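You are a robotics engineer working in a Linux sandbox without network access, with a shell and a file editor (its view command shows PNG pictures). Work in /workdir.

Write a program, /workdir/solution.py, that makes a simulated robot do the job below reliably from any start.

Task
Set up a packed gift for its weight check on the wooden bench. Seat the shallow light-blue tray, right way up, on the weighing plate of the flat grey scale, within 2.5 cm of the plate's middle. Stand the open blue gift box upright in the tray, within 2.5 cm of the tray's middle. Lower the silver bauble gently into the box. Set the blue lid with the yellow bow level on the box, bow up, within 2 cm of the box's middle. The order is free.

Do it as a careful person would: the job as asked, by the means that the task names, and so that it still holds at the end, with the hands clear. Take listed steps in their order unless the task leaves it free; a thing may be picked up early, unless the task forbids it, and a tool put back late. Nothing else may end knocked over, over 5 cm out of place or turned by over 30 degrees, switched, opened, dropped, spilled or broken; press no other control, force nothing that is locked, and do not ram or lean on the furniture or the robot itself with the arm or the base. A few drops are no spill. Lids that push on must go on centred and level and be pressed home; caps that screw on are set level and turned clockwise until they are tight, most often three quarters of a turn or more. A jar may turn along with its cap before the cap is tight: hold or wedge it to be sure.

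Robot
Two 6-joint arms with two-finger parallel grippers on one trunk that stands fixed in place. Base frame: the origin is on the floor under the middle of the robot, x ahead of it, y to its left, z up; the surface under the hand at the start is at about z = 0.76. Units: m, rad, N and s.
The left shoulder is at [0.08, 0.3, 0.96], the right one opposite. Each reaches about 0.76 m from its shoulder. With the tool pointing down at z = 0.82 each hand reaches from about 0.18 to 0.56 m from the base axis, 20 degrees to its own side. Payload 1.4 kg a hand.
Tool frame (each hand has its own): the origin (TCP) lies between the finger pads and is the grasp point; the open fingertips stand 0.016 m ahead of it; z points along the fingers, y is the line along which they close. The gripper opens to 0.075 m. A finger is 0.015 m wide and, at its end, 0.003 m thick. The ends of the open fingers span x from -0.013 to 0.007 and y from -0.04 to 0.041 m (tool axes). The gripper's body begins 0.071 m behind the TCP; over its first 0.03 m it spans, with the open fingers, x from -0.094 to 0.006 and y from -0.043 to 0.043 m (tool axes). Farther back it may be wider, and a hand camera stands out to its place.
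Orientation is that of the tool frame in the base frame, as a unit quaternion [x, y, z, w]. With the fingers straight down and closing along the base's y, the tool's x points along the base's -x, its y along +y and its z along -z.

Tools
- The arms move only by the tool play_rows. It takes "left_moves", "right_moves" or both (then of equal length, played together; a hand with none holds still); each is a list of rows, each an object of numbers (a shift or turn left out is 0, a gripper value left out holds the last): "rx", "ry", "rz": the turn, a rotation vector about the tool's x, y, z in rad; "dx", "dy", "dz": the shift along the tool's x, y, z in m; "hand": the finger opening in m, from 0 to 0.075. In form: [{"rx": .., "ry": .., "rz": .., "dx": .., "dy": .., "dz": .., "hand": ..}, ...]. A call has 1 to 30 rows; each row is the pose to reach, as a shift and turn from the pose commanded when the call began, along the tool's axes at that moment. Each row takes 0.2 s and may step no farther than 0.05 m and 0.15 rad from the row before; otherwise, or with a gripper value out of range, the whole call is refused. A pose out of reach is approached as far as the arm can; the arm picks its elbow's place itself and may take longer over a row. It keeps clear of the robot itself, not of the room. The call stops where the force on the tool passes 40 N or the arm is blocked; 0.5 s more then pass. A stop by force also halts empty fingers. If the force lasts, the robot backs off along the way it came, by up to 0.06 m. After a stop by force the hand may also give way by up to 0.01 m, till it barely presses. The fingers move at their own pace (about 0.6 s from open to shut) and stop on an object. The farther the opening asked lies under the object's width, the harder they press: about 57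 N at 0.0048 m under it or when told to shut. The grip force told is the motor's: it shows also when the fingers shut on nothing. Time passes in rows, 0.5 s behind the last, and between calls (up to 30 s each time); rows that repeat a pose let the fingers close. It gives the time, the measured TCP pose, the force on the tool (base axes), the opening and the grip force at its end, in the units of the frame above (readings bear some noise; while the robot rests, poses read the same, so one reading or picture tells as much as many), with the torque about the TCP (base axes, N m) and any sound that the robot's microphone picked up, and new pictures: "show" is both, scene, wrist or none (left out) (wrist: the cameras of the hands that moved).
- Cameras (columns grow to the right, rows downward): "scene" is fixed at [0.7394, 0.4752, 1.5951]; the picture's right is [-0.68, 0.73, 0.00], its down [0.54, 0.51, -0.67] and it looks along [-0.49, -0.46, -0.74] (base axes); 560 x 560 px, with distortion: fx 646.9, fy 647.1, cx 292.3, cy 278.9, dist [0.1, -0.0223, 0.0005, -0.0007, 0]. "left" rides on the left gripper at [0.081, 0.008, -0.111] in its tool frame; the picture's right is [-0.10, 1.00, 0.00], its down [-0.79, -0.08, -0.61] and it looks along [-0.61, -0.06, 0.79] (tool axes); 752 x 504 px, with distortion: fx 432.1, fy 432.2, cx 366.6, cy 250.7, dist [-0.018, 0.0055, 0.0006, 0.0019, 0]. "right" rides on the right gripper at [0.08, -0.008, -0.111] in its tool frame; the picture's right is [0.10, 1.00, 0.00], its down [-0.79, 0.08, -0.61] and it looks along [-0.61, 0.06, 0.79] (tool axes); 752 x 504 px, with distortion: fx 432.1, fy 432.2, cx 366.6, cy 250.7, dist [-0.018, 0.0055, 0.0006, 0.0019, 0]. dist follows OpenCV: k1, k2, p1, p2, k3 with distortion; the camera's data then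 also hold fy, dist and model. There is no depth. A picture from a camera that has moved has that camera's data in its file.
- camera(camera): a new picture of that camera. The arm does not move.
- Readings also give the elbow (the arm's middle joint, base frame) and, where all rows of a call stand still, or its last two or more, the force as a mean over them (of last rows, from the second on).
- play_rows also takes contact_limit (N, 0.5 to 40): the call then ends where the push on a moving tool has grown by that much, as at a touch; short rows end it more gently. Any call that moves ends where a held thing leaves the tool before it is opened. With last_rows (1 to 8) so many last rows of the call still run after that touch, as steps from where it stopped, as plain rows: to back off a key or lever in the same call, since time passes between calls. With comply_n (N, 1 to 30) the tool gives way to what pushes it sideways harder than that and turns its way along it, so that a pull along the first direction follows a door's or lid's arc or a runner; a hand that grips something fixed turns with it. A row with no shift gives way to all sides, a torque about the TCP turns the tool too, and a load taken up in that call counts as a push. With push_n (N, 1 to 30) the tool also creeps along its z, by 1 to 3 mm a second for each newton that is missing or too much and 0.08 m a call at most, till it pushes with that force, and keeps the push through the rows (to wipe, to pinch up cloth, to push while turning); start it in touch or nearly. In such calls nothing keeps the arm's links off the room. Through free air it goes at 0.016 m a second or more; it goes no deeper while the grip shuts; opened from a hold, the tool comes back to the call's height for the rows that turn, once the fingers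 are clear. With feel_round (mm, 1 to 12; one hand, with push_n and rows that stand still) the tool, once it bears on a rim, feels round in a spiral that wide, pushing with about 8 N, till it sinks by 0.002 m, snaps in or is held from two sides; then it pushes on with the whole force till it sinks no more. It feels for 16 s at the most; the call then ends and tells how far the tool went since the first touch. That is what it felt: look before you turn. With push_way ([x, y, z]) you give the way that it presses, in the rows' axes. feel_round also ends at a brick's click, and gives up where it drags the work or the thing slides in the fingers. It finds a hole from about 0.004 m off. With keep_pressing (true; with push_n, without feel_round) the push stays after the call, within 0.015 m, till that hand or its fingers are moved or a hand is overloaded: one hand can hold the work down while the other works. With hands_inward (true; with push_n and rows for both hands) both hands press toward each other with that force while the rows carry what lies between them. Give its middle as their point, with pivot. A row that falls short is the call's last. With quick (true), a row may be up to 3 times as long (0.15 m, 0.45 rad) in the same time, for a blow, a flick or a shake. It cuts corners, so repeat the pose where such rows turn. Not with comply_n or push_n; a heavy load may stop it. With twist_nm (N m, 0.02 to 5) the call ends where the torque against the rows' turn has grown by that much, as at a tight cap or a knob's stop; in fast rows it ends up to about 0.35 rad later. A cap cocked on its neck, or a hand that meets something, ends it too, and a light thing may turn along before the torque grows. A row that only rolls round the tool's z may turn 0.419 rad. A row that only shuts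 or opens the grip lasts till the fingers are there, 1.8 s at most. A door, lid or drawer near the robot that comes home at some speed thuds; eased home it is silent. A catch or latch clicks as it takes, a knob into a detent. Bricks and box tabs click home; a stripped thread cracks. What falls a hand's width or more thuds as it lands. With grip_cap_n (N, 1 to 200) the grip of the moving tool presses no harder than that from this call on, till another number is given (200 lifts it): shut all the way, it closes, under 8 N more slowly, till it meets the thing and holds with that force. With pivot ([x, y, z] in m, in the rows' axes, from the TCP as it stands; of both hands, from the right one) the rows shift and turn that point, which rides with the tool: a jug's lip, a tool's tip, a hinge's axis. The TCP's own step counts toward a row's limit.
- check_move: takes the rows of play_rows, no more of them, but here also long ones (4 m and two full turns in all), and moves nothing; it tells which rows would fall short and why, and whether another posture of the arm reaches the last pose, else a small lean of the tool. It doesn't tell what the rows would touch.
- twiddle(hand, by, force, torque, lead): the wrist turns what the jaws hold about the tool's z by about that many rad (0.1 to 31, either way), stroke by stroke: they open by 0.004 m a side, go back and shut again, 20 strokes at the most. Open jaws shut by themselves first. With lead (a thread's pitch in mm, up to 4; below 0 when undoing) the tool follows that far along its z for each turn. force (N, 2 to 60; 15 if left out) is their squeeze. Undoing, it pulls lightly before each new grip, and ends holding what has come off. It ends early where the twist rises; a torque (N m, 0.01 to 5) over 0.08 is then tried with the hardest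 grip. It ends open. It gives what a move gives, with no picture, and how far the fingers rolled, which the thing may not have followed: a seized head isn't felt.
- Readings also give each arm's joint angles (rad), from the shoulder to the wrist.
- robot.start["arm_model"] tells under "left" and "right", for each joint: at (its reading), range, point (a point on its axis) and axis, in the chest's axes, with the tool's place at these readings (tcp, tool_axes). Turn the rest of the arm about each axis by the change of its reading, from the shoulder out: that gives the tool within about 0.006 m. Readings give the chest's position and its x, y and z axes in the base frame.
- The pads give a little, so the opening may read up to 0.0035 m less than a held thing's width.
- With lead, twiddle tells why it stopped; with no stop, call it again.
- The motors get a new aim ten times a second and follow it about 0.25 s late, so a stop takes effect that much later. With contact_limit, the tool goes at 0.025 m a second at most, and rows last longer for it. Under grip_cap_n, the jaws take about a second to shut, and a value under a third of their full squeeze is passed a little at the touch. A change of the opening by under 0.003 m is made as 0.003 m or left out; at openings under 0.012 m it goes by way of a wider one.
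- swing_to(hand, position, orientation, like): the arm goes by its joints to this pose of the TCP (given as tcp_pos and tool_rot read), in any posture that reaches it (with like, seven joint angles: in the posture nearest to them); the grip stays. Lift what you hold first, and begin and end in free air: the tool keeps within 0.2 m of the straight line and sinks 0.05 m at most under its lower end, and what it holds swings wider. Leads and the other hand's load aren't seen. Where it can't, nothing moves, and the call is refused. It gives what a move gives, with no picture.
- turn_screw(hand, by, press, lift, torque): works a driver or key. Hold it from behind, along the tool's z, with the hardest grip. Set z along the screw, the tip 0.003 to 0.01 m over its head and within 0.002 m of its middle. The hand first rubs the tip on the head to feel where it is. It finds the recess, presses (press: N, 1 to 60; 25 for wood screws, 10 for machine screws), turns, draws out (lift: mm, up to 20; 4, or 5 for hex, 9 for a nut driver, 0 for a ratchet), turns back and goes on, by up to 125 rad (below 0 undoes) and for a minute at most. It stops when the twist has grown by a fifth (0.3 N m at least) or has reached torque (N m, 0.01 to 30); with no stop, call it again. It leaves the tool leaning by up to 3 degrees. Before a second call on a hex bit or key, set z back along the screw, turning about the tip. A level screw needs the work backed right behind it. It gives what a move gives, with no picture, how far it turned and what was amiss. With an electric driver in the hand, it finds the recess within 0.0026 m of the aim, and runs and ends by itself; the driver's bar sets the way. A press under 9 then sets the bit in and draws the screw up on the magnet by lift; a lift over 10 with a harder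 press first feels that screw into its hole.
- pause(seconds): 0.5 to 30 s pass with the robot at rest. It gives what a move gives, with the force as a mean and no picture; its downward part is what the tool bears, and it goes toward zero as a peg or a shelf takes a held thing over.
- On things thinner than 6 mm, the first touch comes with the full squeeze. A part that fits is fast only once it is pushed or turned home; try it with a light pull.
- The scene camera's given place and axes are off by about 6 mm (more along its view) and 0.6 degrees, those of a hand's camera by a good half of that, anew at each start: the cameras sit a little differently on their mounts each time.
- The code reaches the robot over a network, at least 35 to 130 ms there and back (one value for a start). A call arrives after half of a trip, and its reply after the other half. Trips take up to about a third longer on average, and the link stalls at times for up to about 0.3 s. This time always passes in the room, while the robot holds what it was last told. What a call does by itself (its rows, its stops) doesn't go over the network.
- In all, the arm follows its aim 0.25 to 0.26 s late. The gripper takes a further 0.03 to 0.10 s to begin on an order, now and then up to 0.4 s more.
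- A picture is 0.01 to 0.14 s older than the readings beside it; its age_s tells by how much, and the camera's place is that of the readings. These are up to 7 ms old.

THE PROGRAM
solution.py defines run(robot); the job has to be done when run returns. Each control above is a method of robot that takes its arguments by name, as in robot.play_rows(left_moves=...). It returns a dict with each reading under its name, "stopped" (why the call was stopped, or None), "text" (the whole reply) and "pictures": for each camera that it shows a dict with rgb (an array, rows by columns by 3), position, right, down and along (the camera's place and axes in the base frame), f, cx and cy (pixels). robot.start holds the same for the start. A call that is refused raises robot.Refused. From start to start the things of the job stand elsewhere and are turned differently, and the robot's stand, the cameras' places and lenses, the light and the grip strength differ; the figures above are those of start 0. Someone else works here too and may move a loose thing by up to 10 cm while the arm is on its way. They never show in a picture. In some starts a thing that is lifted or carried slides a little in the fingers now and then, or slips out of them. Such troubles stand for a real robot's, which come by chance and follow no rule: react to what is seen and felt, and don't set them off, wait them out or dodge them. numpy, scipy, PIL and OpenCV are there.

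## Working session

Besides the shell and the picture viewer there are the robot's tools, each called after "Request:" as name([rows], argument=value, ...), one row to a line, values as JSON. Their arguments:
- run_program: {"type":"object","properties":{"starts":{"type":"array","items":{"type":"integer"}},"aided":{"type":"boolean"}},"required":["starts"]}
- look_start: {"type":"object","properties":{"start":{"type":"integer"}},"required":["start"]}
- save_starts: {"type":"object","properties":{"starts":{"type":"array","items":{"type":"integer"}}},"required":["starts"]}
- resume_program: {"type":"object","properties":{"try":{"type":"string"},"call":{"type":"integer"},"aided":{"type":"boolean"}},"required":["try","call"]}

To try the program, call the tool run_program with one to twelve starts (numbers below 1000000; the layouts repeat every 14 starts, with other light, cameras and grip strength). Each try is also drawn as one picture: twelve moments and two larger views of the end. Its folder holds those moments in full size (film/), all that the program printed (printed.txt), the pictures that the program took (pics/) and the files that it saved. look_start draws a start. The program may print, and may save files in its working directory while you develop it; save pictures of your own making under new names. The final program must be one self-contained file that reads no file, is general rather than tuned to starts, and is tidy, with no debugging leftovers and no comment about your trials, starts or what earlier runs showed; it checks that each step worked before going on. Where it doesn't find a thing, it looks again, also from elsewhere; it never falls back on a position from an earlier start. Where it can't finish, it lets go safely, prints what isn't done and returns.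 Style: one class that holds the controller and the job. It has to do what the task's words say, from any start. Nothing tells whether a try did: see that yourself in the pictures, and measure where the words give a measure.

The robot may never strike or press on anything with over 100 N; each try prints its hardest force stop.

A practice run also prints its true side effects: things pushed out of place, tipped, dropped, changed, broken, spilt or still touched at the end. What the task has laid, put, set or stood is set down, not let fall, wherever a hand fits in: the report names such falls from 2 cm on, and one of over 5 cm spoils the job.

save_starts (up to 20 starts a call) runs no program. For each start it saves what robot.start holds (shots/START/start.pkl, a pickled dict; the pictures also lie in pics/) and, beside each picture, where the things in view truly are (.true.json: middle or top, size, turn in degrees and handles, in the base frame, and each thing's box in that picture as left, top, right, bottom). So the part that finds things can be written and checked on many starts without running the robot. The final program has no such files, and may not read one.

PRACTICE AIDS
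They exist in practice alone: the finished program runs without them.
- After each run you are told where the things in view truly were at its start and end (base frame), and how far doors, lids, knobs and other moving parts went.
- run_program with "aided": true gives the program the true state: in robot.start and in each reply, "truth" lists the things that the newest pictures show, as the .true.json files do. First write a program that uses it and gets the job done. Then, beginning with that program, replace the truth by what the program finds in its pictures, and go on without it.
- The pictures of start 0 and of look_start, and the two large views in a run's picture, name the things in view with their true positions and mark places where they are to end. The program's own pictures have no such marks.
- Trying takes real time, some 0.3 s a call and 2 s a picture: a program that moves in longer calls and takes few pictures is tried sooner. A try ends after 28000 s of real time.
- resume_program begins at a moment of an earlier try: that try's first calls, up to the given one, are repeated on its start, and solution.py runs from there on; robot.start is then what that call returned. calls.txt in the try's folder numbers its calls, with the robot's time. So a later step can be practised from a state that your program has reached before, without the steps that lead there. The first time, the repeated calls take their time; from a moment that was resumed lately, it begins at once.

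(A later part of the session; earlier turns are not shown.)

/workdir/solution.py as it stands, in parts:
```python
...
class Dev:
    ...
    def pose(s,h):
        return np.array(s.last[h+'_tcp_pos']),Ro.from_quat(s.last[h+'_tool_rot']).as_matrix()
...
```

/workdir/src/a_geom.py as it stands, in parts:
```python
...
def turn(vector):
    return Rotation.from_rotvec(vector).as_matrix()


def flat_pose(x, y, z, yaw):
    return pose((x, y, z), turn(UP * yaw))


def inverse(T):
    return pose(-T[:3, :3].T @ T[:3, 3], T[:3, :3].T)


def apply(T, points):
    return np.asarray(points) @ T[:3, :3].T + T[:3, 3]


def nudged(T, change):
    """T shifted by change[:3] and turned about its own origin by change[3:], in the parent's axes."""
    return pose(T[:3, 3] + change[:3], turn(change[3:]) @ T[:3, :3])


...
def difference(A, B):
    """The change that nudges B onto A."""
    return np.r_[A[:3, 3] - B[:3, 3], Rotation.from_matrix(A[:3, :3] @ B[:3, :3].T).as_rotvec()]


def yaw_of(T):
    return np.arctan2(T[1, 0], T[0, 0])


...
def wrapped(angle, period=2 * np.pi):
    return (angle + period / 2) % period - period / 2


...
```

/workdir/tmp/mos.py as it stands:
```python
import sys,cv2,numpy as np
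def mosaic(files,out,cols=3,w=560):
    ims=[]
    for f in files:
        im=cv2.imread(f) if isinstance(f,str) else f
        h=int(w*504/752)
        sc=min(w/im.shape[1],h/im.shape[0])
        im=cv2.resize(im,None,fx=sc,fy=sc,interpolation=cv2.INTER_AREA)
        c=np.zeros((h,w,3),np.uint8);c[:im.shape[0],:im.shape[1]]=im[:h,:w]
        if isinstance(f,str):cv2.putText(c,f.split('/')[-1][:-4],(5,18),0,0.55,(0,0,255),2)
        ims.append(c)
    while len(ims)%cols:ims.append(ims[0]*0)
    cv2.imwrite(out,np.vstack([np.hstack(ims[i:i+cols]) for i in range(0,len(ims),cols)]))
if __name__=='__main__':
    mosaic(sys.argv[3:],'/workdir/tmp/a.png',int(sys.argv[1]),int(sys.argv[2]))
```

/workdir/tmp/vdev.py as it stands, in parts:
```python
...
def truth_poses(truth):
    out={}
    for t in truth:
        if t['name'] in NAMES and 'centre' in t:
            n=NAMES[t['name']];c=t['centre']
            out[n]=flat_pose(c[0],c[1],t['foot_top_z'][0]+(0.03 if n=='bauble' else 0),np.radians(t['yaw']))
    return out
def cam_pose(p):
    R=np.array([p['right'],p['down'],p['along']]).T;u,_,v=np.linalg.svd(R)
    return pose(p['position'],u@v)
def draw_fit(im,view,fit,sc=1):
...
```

```bash
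cd /workdir
cat > src/b_shapes.py <<'E'

# ---------------------------------------------------------------- shapes of the things and the gripper

BENCH_Z = 0.76
SCALE_HEIGHT, PLATE_MIDDLE = 0.018, np.array([0.0, 0.018, 0.018])
TRAY_FLOOR, BOX_FLOOR, WALL = 0.002, 0.004, 0.003

# Mixes of red, green and blue that fall off across an edge, and the least fall per pixel that counts.
BLUE_MIX, COOL_MIX, GREEN_MIX, DARK_MIX, ANY_MIX = range(5)
MIXES = np.array([[-1.0, -0.2, 0.8], [-1.0, 0.0, 1.0], [-1.2, 2.4, -1.0], [-0.4, 0.0, -0.6]], np.float32)
LEAST_FALL = np.array([0.06, 0.025, 0.025, 0.04, 0.025])
SIDES = [(np.array([a, b, 0.0]), np.array([-b, a, 0.0])) for a, b in ((1, 0), (0, 1), (-1, 0), (0, -1))]


def rounded_ring(half_x, half_y, z, radius=0.0, steps=1):
    return np.array([[sx * (half_x - radius + radius * np.cos(a)), sy * (half_y - radius + radius * np.sin(a)), z]
                     for sx in (-1, 1) for sy in (-1, 1) for a in np.linspace(0, np.pi / 2, steps)])


def mark(start, end, normal, falling, mix):
    """An edge drawn on a face with this normal; the colour mix falls off toward `falling`."""
    return SimpleNamespace(ends=np.array([start, end], float), normal=np.array(normal, float),
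                           falling=np.array(falling, float), mix=mix)


def patch(colour, normal, xs, ys, zs, weight=1.0):
    """A grid of spots that show a colour when seen from the side of the normal."""
    return [(colour, (x, y, z), normal, weight) for x in xs for y in ys for z in zs]


def make_shape(colour, mix, half, height, hull, marks, spots, symmetry):
    """Adds a fringe of bench round the spots. The frame is at the middle of the underside."""
    for normal, along in SIDES:
        reach, width = np.abs(normal[:2]) @ half, np.abs(along[:2]) @ half
        for s in np.linspace(-0.85, 0.85, 5):
            place = normal * (reach + 0.007) + along * s * width
            spots += [("beside", place, normal, 1.0), ("beside", place + UP * height, -normal, 1.0)]
    return SimpleNamespace(colour=colour, mix=mix, half=np.array(half), height=height, hull=np.vstack(hull), marks=marks,
                           spots=[np.array(column) for column in zip(*spots)], symmetry=symmetry, radius=0.0)


def wrapped_sides(half, low, high):
    """The marks and spots of four blue walls, two of which bear the ribbon."""
    marks = [mark((s * 0.0091, f * (half + 0.0005), low), (s * 0.0091, f * (half + 0.0005), high), (0, f, 0), (-s, 0, 0), BLUE_MIX)
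             for s in (-1, 1) for f in (-1, 1)]
    levels = np.linspace(high, low, int((high - low) / 0.025) + 2)[:-1] - 0.006
    spots = [("yellow" if s == 0 and normal[1] else "blue", normal * half + along * s + UP * z, normal, 1.0)
             for normal, along in SIDES for s in (-0.056, -0.028, 0, 0.028, 0.056) for z in levels]
    return marks, spots


def tray_shape():
    spots = patch("pale", UP, np.linspace(-0.076, 0.076, 7), np.linspace(-0.061, 0.061, 6), [0.008])
    return make_shape("pale", COOL_MIX, (0.085, 0.07), 0.012, [rounded_ring(0.085, 0.0699, z) for z in (0, 0.0119)],
                      [], spots, np.pi)


def box_shape():
    half, height = 0.065, 0.0972
    marks, spots = wrapped_sides(half, 0.004, height - 0.004)
    marks += [mark(0.0646 * (n + t) + UP * height, 0.0646 * (n - t) + UP * height, n, -n, BLUE_MIX) for n, t in SIDES]
    spots += patch("liner", UP, np.linspace(-0.055, 0.055, 5), np.linspace(-0.055, 0.055, 5), [height])
    return make_shape("blue", BLUE_MIX, (half, half), height, [rounded_ring(half, half, z) for z in (0, height)],
                      marks, spots, np.pi)


def lid_shape():
    half, height = 0.0696, 0.0296
    marks, spots = wrapped_sides(half, 0.002, height - 0.003)
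    marks += [mark((s * 0.0091, f * 0.024, height + 0.0005), (s * 0.0091, f * 0.065, height + 0.0005), UP, (-s, 0, 0), BLUE_MIX)
              for s in (-1, 1) for f in (-1, 1)]
    spots += patch("blue", UP, (-0.061, -0.04, -0.02, 0.02, 0.04, 0.061), (-0.061, -0.038, 0.038, 0.061), [height])
    spots += patch("blue", UP, (-0.061, 0.061), (-0.013, 0.013), [height])
    spots += patch("yellow", UP, [0], np.linspace(-0.06, 0.06, 7), [height], 1.5)
    spots += patch("yellow", UP, (-0.035, -0.02, 0.02, 0.035), [0], [height + 0.015], 1.5)
    hull = [rounded_ring(half - inset, half - inset, z, 0.002, 2)
            for inset, z in ((0, 0), (0, height - 0.0034), (0.001, height - 0.001), (0.0034, height))]
    return make_shape("blue", BLUE_MIX, (half, half), height, hull, marks, spots, np.pi)


def scale_shape():
    top = SCALE_HEIGHT
    corners = [(-0.0301, -0.0975, top), (0.0301, -0.0975, top), (0.0301, -0.0731, top), (-0.0301, -0.0731, top)]
    marks = [mark(corners[i], corners[(i + 1) % 4], UP, SIDES[i - 1][0], GREEN_MIX) for i in range(4)]
    spots = patch("grey", UP, np.linspace(-0.074, 0.074, 6), np.linspace(-0.06, 0.098, 6), [top])
    spots += patch("grey", UP, (-0.07, -0.045), [-0.095], [top]) + patch("button", UP, [0.055], [-0.086], [top], 2.0)
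    spots += patch("green", UP, (-0.023, 0.023), (-0.091, -0.08), [top], 1.5)
    hull = [rounded_ring(0.085 - inset, 0.1102 - inset, z, 0.019 - inset, 5) for inset, z in ((0, 0.0161), (0.0016, top))]
    return make_shape("grey", COOL_MIX, (0.085, 0.11), top, hull, marks, spots, 2 * np.pi)


def bauble_shape():
    """The frame is at the ball's middle; the spots lie on a disc that faces the camera, y upward."""
    radius = 0.03
    spots = [(colour, (share * radius * np.cos(a), share * radius * np.sin(a) + lift, 0), UP, 1.0)
             for colour, share, lift, count in (("shiny", 0.25, 0.004, 6), ("shiny", 0.6, 0.006, 12), ("beside", 1.2, 0, 18))
             for a in np.arange(count) * 2 * np.pi / count]
    return SimpleNamespace(colour="shiny", mix=ANY_MIX, half=np.array([radius, radius]), height=radius, radius=radius,
                           spots=[np.array(column) for column in zip(*spots)], symmetry=0.0)


SHAPES = dict(lid=lid_shape(), tray=tray_shape(), box=box_shape(), scale=scale_shape(), bauble=bauble_shape())

# A finger's outline as the hand's camera sees it, and the solids that hide the view: x, outward from the pad, z.
FINGER_EDGES = (((0.005, 0.0032, 0.0175), (0.005, 0.0068, -0.0025), (0, 1, 0)),
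                ((0.005, 0.0083, -0.0105), (0.005, 0.0189, -0.0355), (0, 1, 0)),
                ((-0.012, 0.0004, 0.0115), (-0.029, -0.001, -0.0235), (0, -1, 0)),
                ((0.003, -0.0006, 0.0193), (0.003, 0.0026, 0.0193), (0.6, 0, 0.8)))
FINGER_SOLIDS = (((0.003, 0, 0.02), (0.003, 0.003, 0.02), (-0.012, 0, 0.016), (0.005, 0.008, -0.007), (-0.022, -0.001, -0.01)),
                 ((0.005, 0.008, -0.007), (-0.022, -0.001, -0.01), (0.005, 0.025, -0.046), (0.006, 0.025, -0.066),
                  (-0.05, -0.001, -0.066)))
PALM_SOLID = np.array([[x, y, z] for x, z in ((0.006, -0.057), (0.006, -0.1), (-0.05, -0.1)) for y in (-0.062, 0.062)])


def finger_shape(gap):
    marks = [mark(*(np.array([a, b]) + [0, gap / 2, 0]) * [1, side, 1], (0.6, 0, -0.8), np.array(falling) * [1, side, 1], DARK_MIX)
             for side in (-1, 1) for a, b, falling in FINGER_EDGES]
    return SimpleNamespace(radius=0.0, hull=[], marks=marks)


def gripper_solids(gap):
    return [PALM_SOLID] + [(np.array(solid) + [0, gap / 2, 0]) * [1, side, 1] for side in (-1, 1) for solid in FINGER_SOLIDS]


def block_of(name, T):
    """A box (pose, low corner, high corner) that stands for a thing at T."""
    shape = SHAPES[name]
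    if shape.radius:
        return T, np.full(3, -0.85 * shape.radius), np.full(3, 0.85 * shape.radius)
    return T, np.r_[-shape.half, 0], np.r_[shape.half, shape.height]

E
cat > src/c_vision.py <<'E'

# ---------------------------------------------------------------- pictures

WOOD_COLOUR = np.array([1.17, 1.0, 0.77], np.float32)


def ramp(values, start, end):
    return np.clip((values - start) / (end - start), 0, 1)


def make_view(picture):
    """A picture with its colours balanced on the bench's wood, and maps of what each pixel may be."""
    rgb = picture["rgb"].astype(np.float32)
    soft = cv2.GaussianBlur(rgb, (0, 0), 1.0) + 2
    sample = soft[::4, ::4].reshape(-1, 3)
    sample = sample[sample[:, 1] > 0.45 * np.percentile(sample[:, 1], 90)]
    warmth, lime = np.log(sample[:, 0] / sample[:, 2]), np.log(sample[:, 1] ** 2 / sample[:, 0] / sample[:, 2]) / 2
    warm = np.percentile(warmth[lime < 0.2], 90)
    gain = WOOD_COLOUR / np.median(sample[np.abs(warmth - warm + 0.03) < 0.09], axis=0)
    red, light, blue = np.log(soft * gain).transpose(2, 0, 1)
    cool, lime = blue - red, light - (red + blue) / 2
    deep = ramp(cool - 0.5 * light, 0.42, 0.58) * ramp(cool, 0.2, 0.3)
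    yellow = ramp(lime, 0.17, 0.25) * ramp(cool, -0.5, -0.65)
    wood = ramp(cool, -0.22, -0.32) * (1 - yellow) * ramp(light, -1.0, -0.8)
    neutral = ramp(cool, -0.3, -0.2) * ramp(cool, 0.2, 0.12)
    lit = ramp(light, -0.7, -0.5)
    colours = dict(blue=deep, yellow=yellow, wood=wood, pale=ramp(cool, 0.08, 0.18) * (1 - deep) * lit, grey=neutral * lit,
                   liner=neutral * ramp(light, -1.2, -0.9), shiny=neutral * ramp(light, -0.9, -0.6),
                   button=neutral * ramp(light, -0.25, -0.5), green=neutral * lit * ramp(lime, 0.02, 0.06))
    return SimpleNamespace(
        mixes=[rgb * gain @ mix for mix in MIXES], colours=colours, covered=np.zeros_like(light), rgb=picture["rgb"],
        size=np.array(rgb.shape[1::-1]), focal=np.array([picture["f"], picture["fy"]]),
        centre=np.array([picture["cx"], picture["cy"]]), dist=np.array(picture["dist"]))


def camera_pose(picture):
    axes = np.array([picture["right"], picture["down"], picture["along"]]).T
    return pose(picture["position"], Rotation.from_matrix(axes).as_matrix())


def project(view, points):
    """Pixels of points given in the camera's frame, and which of them are in the picture."""
    depth = points[..., 2]
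    x, y = (points[..., i] / np.maximum(depth, 1e-3) for i in (0, 1))
    r2 = np.minimum(x * x + y * y, 3.0)
    k1, k2, p1, p2, k3 = view.dist
    radial = 1 + r2 * (k1 + r2 * (k2 + r2 * k3))
    u = (x * radial + 2 * p1 * x * y + p2 * (r2 + 2 * x * x)) * view.focal[0] + view.centre[0]
    v = (y * radial + p1 * (r2 + 2 * y * y) + 2 * p2 * x * y) * view.focal[1] + view.centre[1]
    seen = (depth > 0.02) & (r2 < 2.0) & (u > 5) & (v > 5) & (u < view.size[0] - 6) & (v < view.size[1] - 6)
    return np.stack([u, v], -1), seen


def cover(view, solids):
    """Marks the pixels that these convex solids (corners in the camera's frame) hide."""
    for corners in solids:
        if corners[:, 2].min() > 0.01:
            cv2.fillConvexPoly(view.covered, cv2.convexHull(project(view, corners)[0].round().astype(np.int32)), 1.0)


def read_map(image, pixels):
    flat = np.clip(pixels, -10, 4000).reshape(-1, pixels.shape[-2], 2).astype(np.float32)
    return cv2.remap(image, flat, None, cv2.INTER_LINEAR, borderMode=cv2.BORDER_REPLICATE).reshape(pixels.shape[:-1])


def entry_along(block, points):
    """Where the rays from the camera to these points enter a block, as a share of the way; inf if they miss it."""
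    T, low, high = block
    eye = inverse(T)[:3, 3]
    rays = points @ T[:3, :3]
    rays[np.abs(rays) < 1e-9] = 1e-9
    a, b = (low - eye) / rays, (high - eye) / rays
    enter, leave = np.minimum(a, b).max(-1), np.maximum(a, b).min(-1)
    return np.where((enter < leave) & (leave > 0), enter, np.inf)


def hidden(name, others, points, outline=False):
    """Which points of a thing the others hide; with `outline`, also those in front of a thing of the same colour."""
    result = np.zeros(points.shape[:-1], bool)
    for other, T in others.items():
        block = block_of(other, T)
        if other == "tray":
            block = (T, block[1], block[2] - UP * 0.002)
        alike = SHAPES[other].colour == SHAPES[name].colour
        result |= entry_along(block, points) < np.where(alike & np.asarray(outline), 1e9, 1.0)
    return result


def colour_match(view, name, rotations, positions, others):
    """For many poses (camera frame), how well the picture's colours fit: near 1 for a whole match, below 0 for bare bench."""
    shape = SHAPES[name]
    colours, places, normals, weights = shape.spots
    if shape.radius:
        facing = -positions / np.linalg.norm(positions, axis=1, keepdims=True)
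        across = np.cross(rotations[:, :, 2], facing)
        across /= np.linalg.norm(across, axis=1, keepdims=True) + 1e-9
        rotations = np.stack([across, np.cross(facing, across), facing], 2)
    points = (rotations @ places.T).transpose(0, 2, 1) + positions[:, None]
    facing = np.sum((rotations @ normals.T).transpose(0, 2, 1) * points, 2) / np.linalg.norm(points, axis=2)
    weights = weights * np.where(colours == "beside", facing < 0, ramp(facing, -0.05, -0.3))
    pixels, seen = project(view, points)
    seen &= (read_map(view.covered, pixels) < 0.5) & ~hidden(name, others, points, True)
    wood, own = read_map(view.colours["wood"], pixels), read_map(view.colours[shape.colour], pixels)
    merit = 0.5 * wood - own
    for colour in set(colours) - {"beside"}:
        spots = colours == colour
        found = read_map(view.colours[colour], pixels[:, spots])
        other = np.maximum(read_map(view.colours["blue"], pixels[:, spots]), read_map(view.colours["pale"], pixels[:, spots]))
        merit[:, spots] = found - (1 - found) * np.maximum(wood[:, spots], 0.6 * other)
    return np.sum(merit * weights * seen, 1) / np.sum(weights * np.where(colours == "beside", 0.5, 1.0), 1)


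def climb_colours(view, name, guess, spread, others, rounds=5, count=250):
    """The pose near the guess (camera frame, covariance `spread`) whose colours fit best, and how well they do."""
    rng = np.random.default_rng(0)
    root = np.linalg.cholesky(spread)
    middle, width = np.zeros(6), np.eye(6) * 1.3
    for _ in range(rounds):
        draws = np.vstack([middle, middle + rng.standard_normal((count, 6)) @ width.T])
        changes = draws @ root.T
        match = colour_match(view, name, turn(changes[:, 3:]) @ guess[:3, :3], guess[:3, 3] + changes[:, :3], others)
        order = np.argsort(0.003 * np.sum(draws ** 2, 1) - match)
        best = draws[order[:count // 12]]
        middle, width = best.mean(0), np.linalg.cholesky(np.cov(best.T) + 0.1 * width @ width.T)
    return nudged(guess, changes[order[0]]), match[order[0]]


def edge_points(view, shape, T, spacing=5.0):
    """Points along the edges of a shape at T (camera frame): place, edge direction, falling side, mix, edge number.

    The edges of the outline have even numbers, the marks odd ones."""
    eye = inverse(T)[:3, 3]
    if shape.radius:
        radius, distance = shape.radius, np.linalg.norm(eye)
        if distance < 1.5 * radius:
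            return None
        toward = eye / distance
        across = np.cross(toward, [0.3, 0.5, 0.8])
        across /= np.linalg.norm(across)
        count = int(np.clip(2 * radius / distance * view.focal[0], 36, 120))
        angles = np.arange(count)[:, None] * 2 * np.pi / count
        out = np.cos(angles) * across + np.sin(angles) * np.cross(toward, across)
        places = toward * radius ** 2 / distance + out * radius * np.sqrt(1 - (radius / distance) ** 2)
        return places, np.cross(toward, out), out, np.full(count, shape.mix), np.arange(count) * 6 // count * 2
    edges = [(*m.ends, m.falling, m.mix, 2 * i + 1) for i, m in enumerate(shape.marks)
             if m.normal @ (eye - m.ends[0]) > 0.12 * np.linalg.norm(eye - m.ends[0])]
    if len(shape.hull):
        corners = apply(T, shape.hull)
        if corners[:, 2].min() < 0.01:
            return None
        ring = shape.hull[ConvexHull(corners[:, :2] / corners[:, 2:]).vertices]
        edges += [(a, b, a - shape.hull.mean(0), shape.mix, 2 * i) for i, (a, b) in enumerate(zip(ring, np.roll(ring, -1, 0)))]
    parts = []
    for start, end, falling, mix, number in edges:
        ends = apply(T, [start, end])
        length = np.linalg.norm(np.diff(ends[:, :2] / ends[:, 2:], axis=0)) * view.focal[0]
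        count = int(min((length - 3) / spacing, 60))
        if count > 0:
            share = (2.5 + (np.arange(count)[:, None] + 0.5) / count * (length - 5)) / length
            along = (end - start) / np.linalg.norm(end - start)
            parts.append((start + share * (end - start), np.tile(along, (count, 1)), np.tile(falling, (count, 1)),
                          np.full(count, mix), np.full(count, number)))
    return [np.concatenate(column) for column in zip(*parts)] if parts else None


def measure_edges(view, shape, T, unseen, reach):
    """Seeks the shape's edges within `reach` pixels of where T puts them."""
    found = edge_points(view, shape, T)
    if found is None:
        return None
    places, along, falling, mix, number = found
    points = apply(T, places)
    pixels, seen = project(view, points)
    tangent = project(view, apply(T, places + 1e-4 * along))[0] - pixels
    tangent /= np.linalg.norm(tangent, axis=1, keepdims=True) + 1e-12
    normal = tangent[:, ::-1] * [1, -1]
    normal *= np.sign(np.sum(normal * (project(view, apply(T, places + 1e-3 * falling))[0] - pixels), 1))[:, None]
    keep = seen & ~unseen(points, number % 2 == 0)
    if keep.sum() < 6:
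        return None
    places, pixels, tangent, normal, mix, number = (a[keep] for a in (places, pixels, tangent, normal, mix, number))
    steps = np.arange(-reach - 3, reach + 3.01, 0.5)
    lines = pixels[:, None] + steps[:, None] * normal[:, None]

    def fall_of(m, rows):
        profile = sum(read_map(view.mixes[m], lines[rows] + s * tangent[rows, None]) for s in (-1.5, 0, 1.5)) / 3
        return -np.gradient(cv2.GaussianBlur(profile, (9, 1), 1.4), 0.5, axis=1)

    fall = np.zeros(lines.shape[:2])
    for m in np.unique(mix):
        rows = mix == m
        fall[rows] = np.hypot(fall_of(COOL_MIX, rows), fall_of(DARK_MIX, rows)) if m == ANY_MIX else fall_of(m, rows)
    fall /= LEAST_FALL[mix, None]
    blocked = cv2.dilate(read_map(view.covered, lines), np.ones((1, 9))) > 0.5
    peak = (fall > 1) & (fall >= np.roll(fall, 1, 1)) & (fall > np.roll(fall, -1, 1)) & (np.abs(steps) <= reach) & ~blocked
    merit = peak * np.sqrt(np.maximum(fall, 0)) * np.exp(-0.5 * (steps / reach) ** 2)
    best = np.clip(merit.argmax(1), 1, len(steps) - 2)
    before, at, after = (fall[np.arange(len(best)), best + i] for i in (-1, 0, 1))
    hit = merit.max(1) > 0
    offset = np.where(hit, steps[best] + 0.25 * (before - after) / np.minimum(before - 2 * at + after, -1e-6), 0)
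    free = hit | ~blocked[:, len(steps) // 2]
    return SimpleNamespace(places=places[free], normal=normal[free], number=number[free], hit=hit[free],
                           target=(pixels + offset[:, None] * normal)[free], total=len(keep))


def edge_errors(view, edges, T):
    """How far (pixels) the found edges lie from the shape's at T, and how a nudge of T moves the shape's."""
    points = apply(T, edges.places)
    error = np.sum((edges.target - project(view, points)[0]) * edges.normal, 1)
    pull = edges.normal * view.focal / points[:, 2:]
    pull = np.c_[pull, -np.sum(pull * points[:, :2], 1) / points[:, 2]]
    return error, np.c_[pull, np.cross(points - T[:3, 3], pull)]


def fit_edges(view, shape, start, guess, spread, unseen, reaches):
    """Refines a pose (camera frame) on the picture's edges, held toward the guess, whose covariance is `spread`."""
    T, stiffness = start, np.linalg.inv(spread)
    for reach in reaches:
        edges = measure_edges(view, shape, T, unseen, reach)
        if edges is None or edges.hit.sum() < 6:
            return None
        # Points on one edge err together, so a long edge counts as a few points only.
        trust = edges.hit / (0.5 ** 2 + 0.2 ** 2 * np.bincount(edges.number, edges.hit)[edges.number])
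        for tolerance in np.maximum(reach * np.array([1.0, 0.5, 0.3, 0.2]), 1.0):
            error, slope = edge_errors(view, edges, T)
            weight = trust / (1 + (error / tolerance) ** 2) ** 2
            T = nudged(T, np.linalg.solve(slope.T @ (weight[:, None] * slope) + stiffness,
                                          slope.T @ (weight * error) + stiffness @ difference(guess, T)))
    error, slope = edge_errors(view, edges, T)
    root = np.sqrt(weight)
    return SimpleNamespace(pose=T, slope=root[:, None] * slope, error=root * error, edges=edges,
                           good=edges.hit & (np.abs(error) < 1.3))


def fit_thing(view, name, start, guess, spread, others, reaches=(10, 6, 4, 3)):
    """An edge fit of a thing, with the count of edge points for it and against it."""
    shape = SHAPES[name]
    fit = fit_edges(view, shape, start, guess, spread, lambda points, outline: hidden(name, others, points, outline), reaches)
    if fit is None:
        return None
    edges = fit.edges
    pixels = project(view, apply(fit.pose, edges.places))[0]
    missed = ~fit.good & (edges.number % 2 == 0)
    if not shape.radius:
        inside, outside = pixels - 3.5 * edges.normal, pixels + 3.5 * edges.normal
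        wrong = read_map(view.colours["wood"], inside) > 0.5
        if shape.colour != "grey":
            wrong |= read_map(view.colours[shape.colour], outside) > 0.5
        missed &= wrong
    fit.count, fit.against = int(fit.good.sum()), int(missed.sum())
    fit.share = fit.count / edges.total
    fit.match = colour_match(view, name, fit.pose[None, :3, :3], fit.pose[None, :3, 3], others)[0]
    return fit


def seek_thing(view, name, camera, places, spread, others):
    """Edge fits of a thing at the best of many places (base frame) where it may stand upright."""
    shape = SHAPES[name]
    back = inverse(camera)
    pixels, seen = project(view, apply(back, places + UP * shape.height * (not shape.radius)))
    likely = view.colours["liner" if name == "box" else shape.colour] + (name == "lid") * view.colours["yellow"]
    places = places[seen & (read_map(cv2.blur(likely, (15, 15)), pixels[None])[0] > 0.25)] if seen.any() else places[:0]
    if not len(places):
        return []
    yaws = np.arange(0, max(shape.symmetry, 0.1), np.pi / 12)
    match = np.array([colour_match(view, name, np.tile(back[:3, :3] @ turn(UP * yaw), (len(places), 1, 1)),
                                   apply(back, places), others) for yaw in yaws])
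    fits = []
    for _ in range(3):
        i, j = np.unravel_index(match.argmax(), match.shape)
        if match[i, j] < 0.2:
            break
        guess = back @ flat_pose(*places[j], yaws[i])
        start, _ = climb_colours(view, name, guess, spread(places[j]), others)
        fits.append(fit_thing(view, name, start, guess, spread(places[j]), others))
        near = np.linalg.norm(places - places[j], axis=1) < 0.6 * shape.half.min()
        match[np.ix_(np.abs(wrapped(yaws - yaws[i], max(shape.symmetry, 0.1))) < 0.7, near)] = -1
    return [fit for fit in fits if fit is not None]

E
cat >> tmp/vdev.py <<'E'
def draw_fit(im,view,fit,sc=1):
    for t,h,g in zip(fit.edges.target,fit.edges.hit,fit.good):
        cv2.circle(im,tuple(((t+0.5)*sc*16-8).astype(int)),20,(0,255,0) if g else (0,0,255) if h else (255,0,255),-1,cv2.LINE_AA,4)
def lever(d):
    L=np.eye(6);L[:3,3:]=np.cross(d,np.eye(3));return L
E
cat > tmp/t9.py <<'E'
exec(open('/workdir/tmp/vdev.py').read())
rows=[];t0=time.time();ims=[]
for i in range(60):
    s=pickle.load(open(f'shots/{i}/start.pkl','rb'));TP=truth_poses(sum((json.load(open(f'shots/{i%14}/pics/000_{c}.true.json'))['things'] for c in('scene','left','right')),[]))
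    p=s['pictures']['scene'];v=make_view(p);C=cam_pose(p);K=np.kron(np.eye(2),C[:3,:3].T)
    for n in SHAPES:
        st=0.01 if n=='bauble' else 0.02
        pl=np.array([[x,y,0.76+SHAPES[n].radius] for x in np.arange(0.15,0.86,st) for y in np.arange(-0.55,0.56,st)])
        def spread(x):
            L=lever(x-C[:3,3]);return K@(np.diag([0.012,0.012,3e-4,1e-3,1e-3,0.15])**2+L@np.diag([0.006]*3+[0.01]*3)**2@L.T)@K.T
        for k,f in enumerate(seek_thing(v,n,C,pl,spread,{})):
            T=C@f.pose;d=T[:3,3]-TP[n][:3,3];dy=np.degrees(wrapped(yaw_of(T)-yaw_of(TP[n]),SHAPES[n].symmetry or 1e-3))
            rows.append((n,i,k,np.linalg.norm(d)<0.04 and abs(dy)<5,np.linalg.norm(d)<0.06,f.count,f.against,f.share,f.match))
print(time.time()-t0)
pickle.dump(rows,open('tmp/rows.pkl','wb'))
for n in SHAPES:
    R=[r for r in rows if r[0]==n];ok=[r for r in R if r[3]];bad=[r for r in R if not r[3]]
    print(n,'found',len({r[1] for r in ok}),'missing',sorted(set(range(60))-{r[1] for r in ok}))
    for nm,L in(('true',ok),('false far',[r for r in bad if not r[4]]),('false near',[r for r in bad if r[4]])):
        if L:print('  ',nm,len(L),'count/against/share/match',np.percentile([r[5:] for r in L],[0,10,50,90,100],axis=0).T.round(2).tolist())
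E
python3 tmp/t9.py
```

```text
29.623579025268555
lid found 57 missing [9, 16, 57]
   true 61 count/against/share/match [[35.0, 51.0, 60.0, 67.0, 71.0], [0.0, 1.0, 2.0, 3.0, 4.0], [0.55, 0.74, 0.94, 0.96, 0.97], [0.42, 0.55, 0.79, 0.89, 0.93]]
   false far 20 count/against/share/match [[9.0, 14.5, 23.5, 34.1, 38.0], [0.0, 1.9, 6.5, 11.3, 16.0], [0.18, 0.23, 0.37, 0.62, 0.85], [0.18, 0.28, 0.35, 0.59, 0.73]]
   false near 55 count/against/share/match [[21.0, 40.8, 49.0, 54.0, 57.0], [0.0, 0.4, 2.0, 3.0, 4.0], [0.46, 0.62, 0.75, 0.8, 0.83], [0.29, 0.48, 0.58, 0.65, 0.69]]
tray found 59 missing [2]
   true 95 count/against/share/match [[31.0, 41.0, 50.0, 61.6, 71.0], [0.0, 0.0, 0.0, 0.0, 0.0], [0.44, 0.67, 0.96, 1.0, 1.0], [0.36, 0.52, 0.65, 0.81, 0.88]]
   false far 1 count/against/share/match [[25.0, 25.0, 25.0, 25.0, 25.0], [6.0, 6.0, 6.0, 6.0, 6.0], [0.4, 0.4, 0.4, 0.4, 0.4], [0.49, 0.49, 0.49, 0.49, 0.49]]
   false near 81 count/against/share/match [[6.0, 8.0, 25.0, 34.0, 39.0], [0.0, 2.0, 12.0, 27.0, 35.0], [0.07, 0.12, 0.46, 0.51, 0.67], [0.29, 0.4, 0.51, 0.62, 0.68]]
box found 59 missing [28]
   true 66 count/against/share/match [[47.0, 64.0, 85.0, 106.5, 131.0], [0.0, 0.0, 1.0, 3.0, 8.0], [0.46, 0.67, 0.83, 0.94, 1.0], [0.71, 0.8, 0.88, 0.98, 1.0]]
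   false far 39 count/against/share/match [[3.0, 8.6, 16.0, 31.2, 34.0], [0.0, 0.0, 5.0, 18.4, 33.0], [0.04, 0.11, 0.18, 0.29, 0.33], [0.26, 0.45, 0.54, 0.67, 0.78]]
   false near 69 count/against/share/match [[16.0, 53.6, 73.0, 95.2, 115.0], [0.0, 0.0, 1.0, 3.2, 30.0], [0.18, 0.53, 0.75, 0.84, 0.97], [0.61, 0.7, 0.78, 0.86, 0.92]]
scale found 60 missing []
   true 60 count/against/share/match [[32.0, 68.9, 85.0, 97.0, 102.0], [0.0, 0.0, 0.0, 0.0, 0.0], [0.46, 0.84, 1.0, 1.0, 1.0], [0.62, 0.86, 0.93, 0.96, 0.97]]
   false far 31 count/against/share/match [[4.0, 7.0, 14.0, 20.0, 25.0], [0.0, 0.0, 0.0, 4.0, 13.0], [0.06, 0.12, 0.22, 0.3, 0.39], [0.38, 0.48, 0.54, 0.59, 0.67]]
   false near 86 count/against/share/match [[17.0, 27.5, 64.0, 80.0, 88.0], [0.0, 0.0, 0.0, 24.5, 37.0], [0.22, 0.35, 0.79, 0.82, 0.84], [0.3, 0.47, 0.86, 0.86, 0.86]]
bauble found 58 missing [6, 9]
   true 59 count/against/share/match [[25.0, 28.8, 33.0, 41.4, 47.0], [0.0, 1.0, 5.0, 8.2, 13.0], [0.66, 0.77, 0.86, 0.98, 1.0], [0.67, 0.91, 0.97, 1.0, 1.0]]
   false far 121 count/against/share/match [[7.0, 11.0, 16.0, 29.0, 35.0], [5.0, 9.0, 17.0, 26.0, 31.0], [0.19, 0.28, 0.42, 0.74, 0.84], [0.15, 0.4, 0.58, 0.7, 0.88]]
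```

```bash
cd /workdir; ls . src tmp runs; cat src/a_geom.py src/b_shapes.py
```

```text
.:
devlib.py
explore1.py
explore2.py
explore3.py
pics
runs
shots
solution.py
src
start0
tmp

runs:
002_start7
005_start10
005_start5
006_start7

src:
a_geom.py
b_shapes.py
c_vision.py

tmp:
a.png
calib.pkl
calib2.pkl
col.py
kin.py
mos.py
ov.py
res1.pkl
rows.pkl
scenes0.png
scenes12.png
scenes6.png
t1.py
t2.py
t3.py
t4.py
t5.py
t6.py
t7.py
t8.py
t9.py
tr.py
vdev.py
import time
from types import SimpleNamespace

import cv2
import numpy as np
from scipy.spatial import ConvexHull
from scipy.spatial.transform import Rotation

UP = np.array([0.0, 0.0, 1.0])


# ---------------------------------------------------------------- poses (4 x 4 matrices)

def pose(position=(0, 0, 0), rotation=np.eye(3)):
    T = np.eye(4)
    T[:3, :3], T[:3, 3] = rotation, position
    return T


def turn(vector):
    return Rotation.from_rotvec(vector).as_matrix()


def flat_pose(x, y, z, yaw):
    return pose((x, y, z), turn(UP * yaw))


def inverse(T):
    return pose(-T[:3, :3].T @ T[:3, 3], T[:3, :3].T)


def apply(T, points):
    return np.asarray(points) @ T[:3, :3].T + T[:3, 3]


def nudged(T, change):
    """T shifted by change[:3] and turned about its own origin by change[3:], in the parent's axes."""
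    return pose(T[:3, 3] + change[:3], turn(change[3:]) @ T[:3, :3])


def shifted(T, shift):
    return pose(T[:3, 3] + shift, T[:3, :3])


def difference(A, B):
    """The change that nudges B onto A."""
    return np.r_[A[:3, 3] - B[:3, 3], Rotation.from_matrix(A[:3, :3] @ B[:3, :3].T).as_rotvec()]


def yaw_of(T):
    return np.arctan2(T[1, 0], T[0, 0])


def lean_of(T):
    return np.arccos(np.clip(T[2, 2], -1, 1))


def wrapped(angle, period=2 * np.pi):
    return (angle + period / 2) % period - period / 2


def hand_axes(heading, tilt):
    """Fingers that close level and point down, raised by tilt toward the heading."""
    return turn(UP * heading) @ turn([0, -tilt, 0]) @ np.diag([-1.0, 1.0, -1.0])


# ---------------------------------------------------------------- shapes of the things and the gripper

BENCH_Z = 0.76
SCALE_HEIGHT, PLATE_MIDDLE = 0.018, np.array([0.0, 0.018, 0.018])
TRAY_FLOOR, BOX_FLOOR, WALL = 0.002, 0.004, 0.003

# Mixes of red, green and blue that fall off across an edge, and the least fall per pixel that counts.
BLUE_MIX, COOL_MIX, GREEN_MIX, DARK_MIX, ANY_MIX = range(5)
MIXES = np.array([[-1.0, -0.2, 0.8], [-1.0, 0.0, 1.0], [-1.2, 2.4, -1.0], [-0.4, 0.0, -0.6]], np.float32)
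LEAST_FALL = np.array([0.06, 0.025, 0.025, 0.04, 0.025])
SIDES = [(np.array([a, b, 0.0]), np.array([-b, a, 0.0])) for a, b in ((1, 0), (0, 1), (-1, 0), (0, -1))]


def rounded_ring(half_x, half_y, z, radius=0.0, steps=1):
    return np.array([[sx * (half_x - radius + radius * np.cos(a)), sy * (half_y - radius + radius * np.sin(a)), z]
                     for sx in (-1, 1) for sy in (-1, 1) for a in np.linspace(0, np.pi / 2, steps)])


def mark(start, end, normal, falling, mix):
    """An edge drawn on a face with this normal; the colour mix falls off toward `falling`."""
    return SimpleNamespace(ends=np.array([start, end], float), normal=np.array(normal, float),
                           falling=np.array(falling, float), mix=mix)


def patch(colour, normal, xs, ys, zs, weight=1.0):
    """A grid of spots that show a colour when seen from the side of the normal."""
    return [(colour, (x, y, z), normal, weight) for x in xs for y in ys for z in zs]


def make_shape(colour, mix, half, height, hull, marks, spots, symmetry):
    """Adds a fringe of bench round the spots. The frame is at the middle of the underside."""
    for normal, along in SIDES:
        reach, width = np.abs(normal[:2]) @ half, np.abs(along[:2]) @ half
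        for s in np.linspace(-0.85, 0.85, 5):
            place = normal * (reach + 0.007) + along * s * width
            spots += [("beside", place, normal, 1.0), ("beside", place + UP * height, -normal, 1.0)]
    return SimpleNamespace(colour=colour, mix=mix, half=np.array(half), height=height, hull=np.vstack(hull), marks=marks,
                           spots=[np.array(column) for column in zip(*spots)], symmetry=symmetry, radius=0.0)


def wrapped_sides(half, low, high):
    """The marks and spots of four blue walls, two of which bear the ribbon."""
    marks = [mark((s * 0.0091, f * (half + 0.0005), low), (s * 0.0091, f * (half + 0.0005), high), (0, f, 0), (-s, 0, 0), BLUE_MIX)
             for s in (-1, 1) for f in (-1, 1)]
    levels = np.linspace(high, low, int((high - low) / 0.025) + 2)[:-1] - 0.006
    spots = [("yellow" if s == 0 and normal[1] else "blue", normal * half + along * s + UP * z, normal, 1.0)
             for normal, along in SIDES for s in (-0.056, -0.028, 0, 0.028, 0.056) for z in levels]
    return marks, spots


def tray_shape():
    spots = patch("pale", UP, np.linspace(-0.076, 0.076, 7), np.linspace(-0.061, 0.061, 6), [0.008])
    return make_shape("pale", COOL_MIX, (0.085, 0.07), 0.012, [rounded_ring(0.085, 0.0699, z) for z in (0, 0.0119)],
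                      [], spots, np.pi)


def box_shape():
    half, height = 0.065, 0.0972
    marks, spots = wrapped_sides(half, 0.004, height - 0.004)
    marks += [mark(0.0646 * (n + t) + UP * height, 0.0646 * (n - t) + UP * height, n, -n, BLUE_MIX) for n, t in SIDES]
    spots += patch("liner", UP, np.linspace(-0.055, 0.055, 5), np.linspace(-0.055, 0.055, 5), [height])
    return make_shape("blue", BLUE_MIX, (half, half), height, [rounded_ring(half, half, z) for z in (0, height)],
                      marks, spots, np.pi)


def lid_shape():
    half, height = 0.0696, 0.0296
    marks, spots = wrapped_sides(half, 0.002, height - 0.003)
    marks += [mark((s * 0.0091, f * 0.024, height + 0.0005), (s * 0.0091, f * 0.065, height + 0.0005), UP, (-s, 0, 0), BLUE_MIX)
              for s in (-1, 1) for f in (-1, 1)]
    spots += patch("blue", UP, (-0.061, -0.04, -0.02, 0.02, 0.04, 0.061), (-0.061, -0.038, 0.038, 0.061), [height])
    spots += patch("blue", UP, (-0.061, 0.061), (-0.013, 0.013), [height])
    spots += patch("yellow", UP, [0], np.linspace(-0.06, 0.06, 7), [height], 1.5)
    spots += patch("yellow", UP, (-0.035, -0.02, 0.02, 0.035), [0], [height + 0.015], 1.5)
    hull = [rounded_ring(half - inset, half - inset, z, 0.002, 2)
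            for inset, z in ((0, 0), (0, height - 0.0034), (0.001, height - 0.001), (0.0034, height))]
    return make_shape("blue", BLUE_MIX, (half, half), height, hull, marks, spots, np.pi)


def scale_shape():
    top = SCALE_HEIGHT
    corners = [(-0.0301, -0.0975, top), (0.0301, -0.0975, top), (0.0301, -0.0731, top), (-0.0301, -0.0731, top)]
    marks = [mark(corners[i], corners[(i + 1) % 4], UP, SIDES[i - 1][0], GREEN_MIX) for i in range(4)]
    spots = patch("grey", UP, np.linspace(-0.074, 0.074, 6), np.linspace(-0.06, 0.098, 6), [top])
    spots += patch("grey", UP, (-0.07, -0.045), [-0.095], [top]) + patch("button", UP, [0.055], [-0.086], [top], 2.0)
    spots += patch("green", UP, (-0.023, 0.023), (-0.091, -0.08), [top], 1.5)
    hull = [rounded_ring(0.085 - inset, 0.1102 - inset, z, 0.019 - inset, 5) for inset, z in ((0, 0.0161), (0.0016, top))]
    return make_shape("grey", COOL_MIX, (0.085, 0.11), top, hull, marks, spots, 2 * np.pi)


def bauble_shape():
    """The frame is at the ball's middle; the spots lie on a disc that faces the camera, y upward."""
    radius = 0.03
    spots = [(colour, (share * radius * np.cos(a), share * radius * np.sin(a) + lift, 0), UP, 1.0)
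             for colour, share, lift, count in (("shiny", 0.25, 0.004, 6), ("shiny", 0.6, 0.006, 12), ("beside", 1.2, 0, 18))
             for a in np.arange(count) * 2 * np.pi / count]
    return SimpleNamespace(colour="shiny", mix=ANY_MIX, half=np.array([radius, radius]), height=radius, radius=radius,
                           spots=[np.array(column) for column in zip(*spots)], symmetry=0.0)


SHAPES = dict(lid=lid_shape(), tray=tray_shape(), box=box_shape(), scale=scale_shape(), bauble=bauble_shape())

# A finger's outline as the hand's camera sees it, and the solids that hide the view: x, outward from the pad, z.
FINGER_EDGES = (((0.005, 0.0032, 0.0175), (0.005, 0.0068, -0.0025), (0, 1, 0)),
                ((0.005, 0.0083, -0.0105), (0.005, 0.0189, -0.0355), (0, 1, 0)),
                ((-0.012, 0.0004, 0.0115), (-0.029, -0.001, -0.0235), (0, -1, 0)),
                ((0.003, -0.0006, 0.0193), (0.003, 0.0026, 0.0193), (0.6, 0, 0.8)))
FINGER_SOLIDS = (((0.003, 0, 0.02), (0.003, 0.003, 0.02), (-0.012, 0, 0.016), (0.005, 0.008, -0.007), (-0.022, -0.001, -0.01)),
                 ((0.005, 0.008, -0.007), (-0.022, -0.001, -0.01), (0.005, 0.025, -0.046), (0.006, 0.025, -0.066),
                  (-0.05, -0.001, -0.066)))
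PALM_SOLID = np.array([[x, y, z] for x, z in ((0.006, -0.057), (0.006, -0.1), (-0.05, -0.1)) for y in (-0.062, 0.062)])


def finger_shape(gap):
    marks = [mark(*(np.array([a, b]) + [0, gap / 2, 0]) * [1, side, 1], (0.6, 0, -0.8), np.array(falling) * [1, side, 1], DARK_MIX)
             for side in (-1, 1) for a, b, falling in FINGER_EDGES]
    return SimpleNamespace(radius=0.0, hull=[], marks=marks)


def gripper_solids(gap):
    return [PALM_SOLID] + [(np.array(solid) + [0, gap / 2, 0]) * [1, side, 1] for side in (-1, 1) for solid in FINGER_SOLIDS]


def block_of(name, T):
    """A box (pose, low corner, high corner) that stands for a thing at T."""
    shape = SHAPES[name]
    if shape.radius:
        return T, np.full(3, -0.85 * shape.radius), np.full(3, 0.85 * shape.radius)
    return T, np.r_[-shape.half, 0], np.r_[shape.half, shape.height]
```

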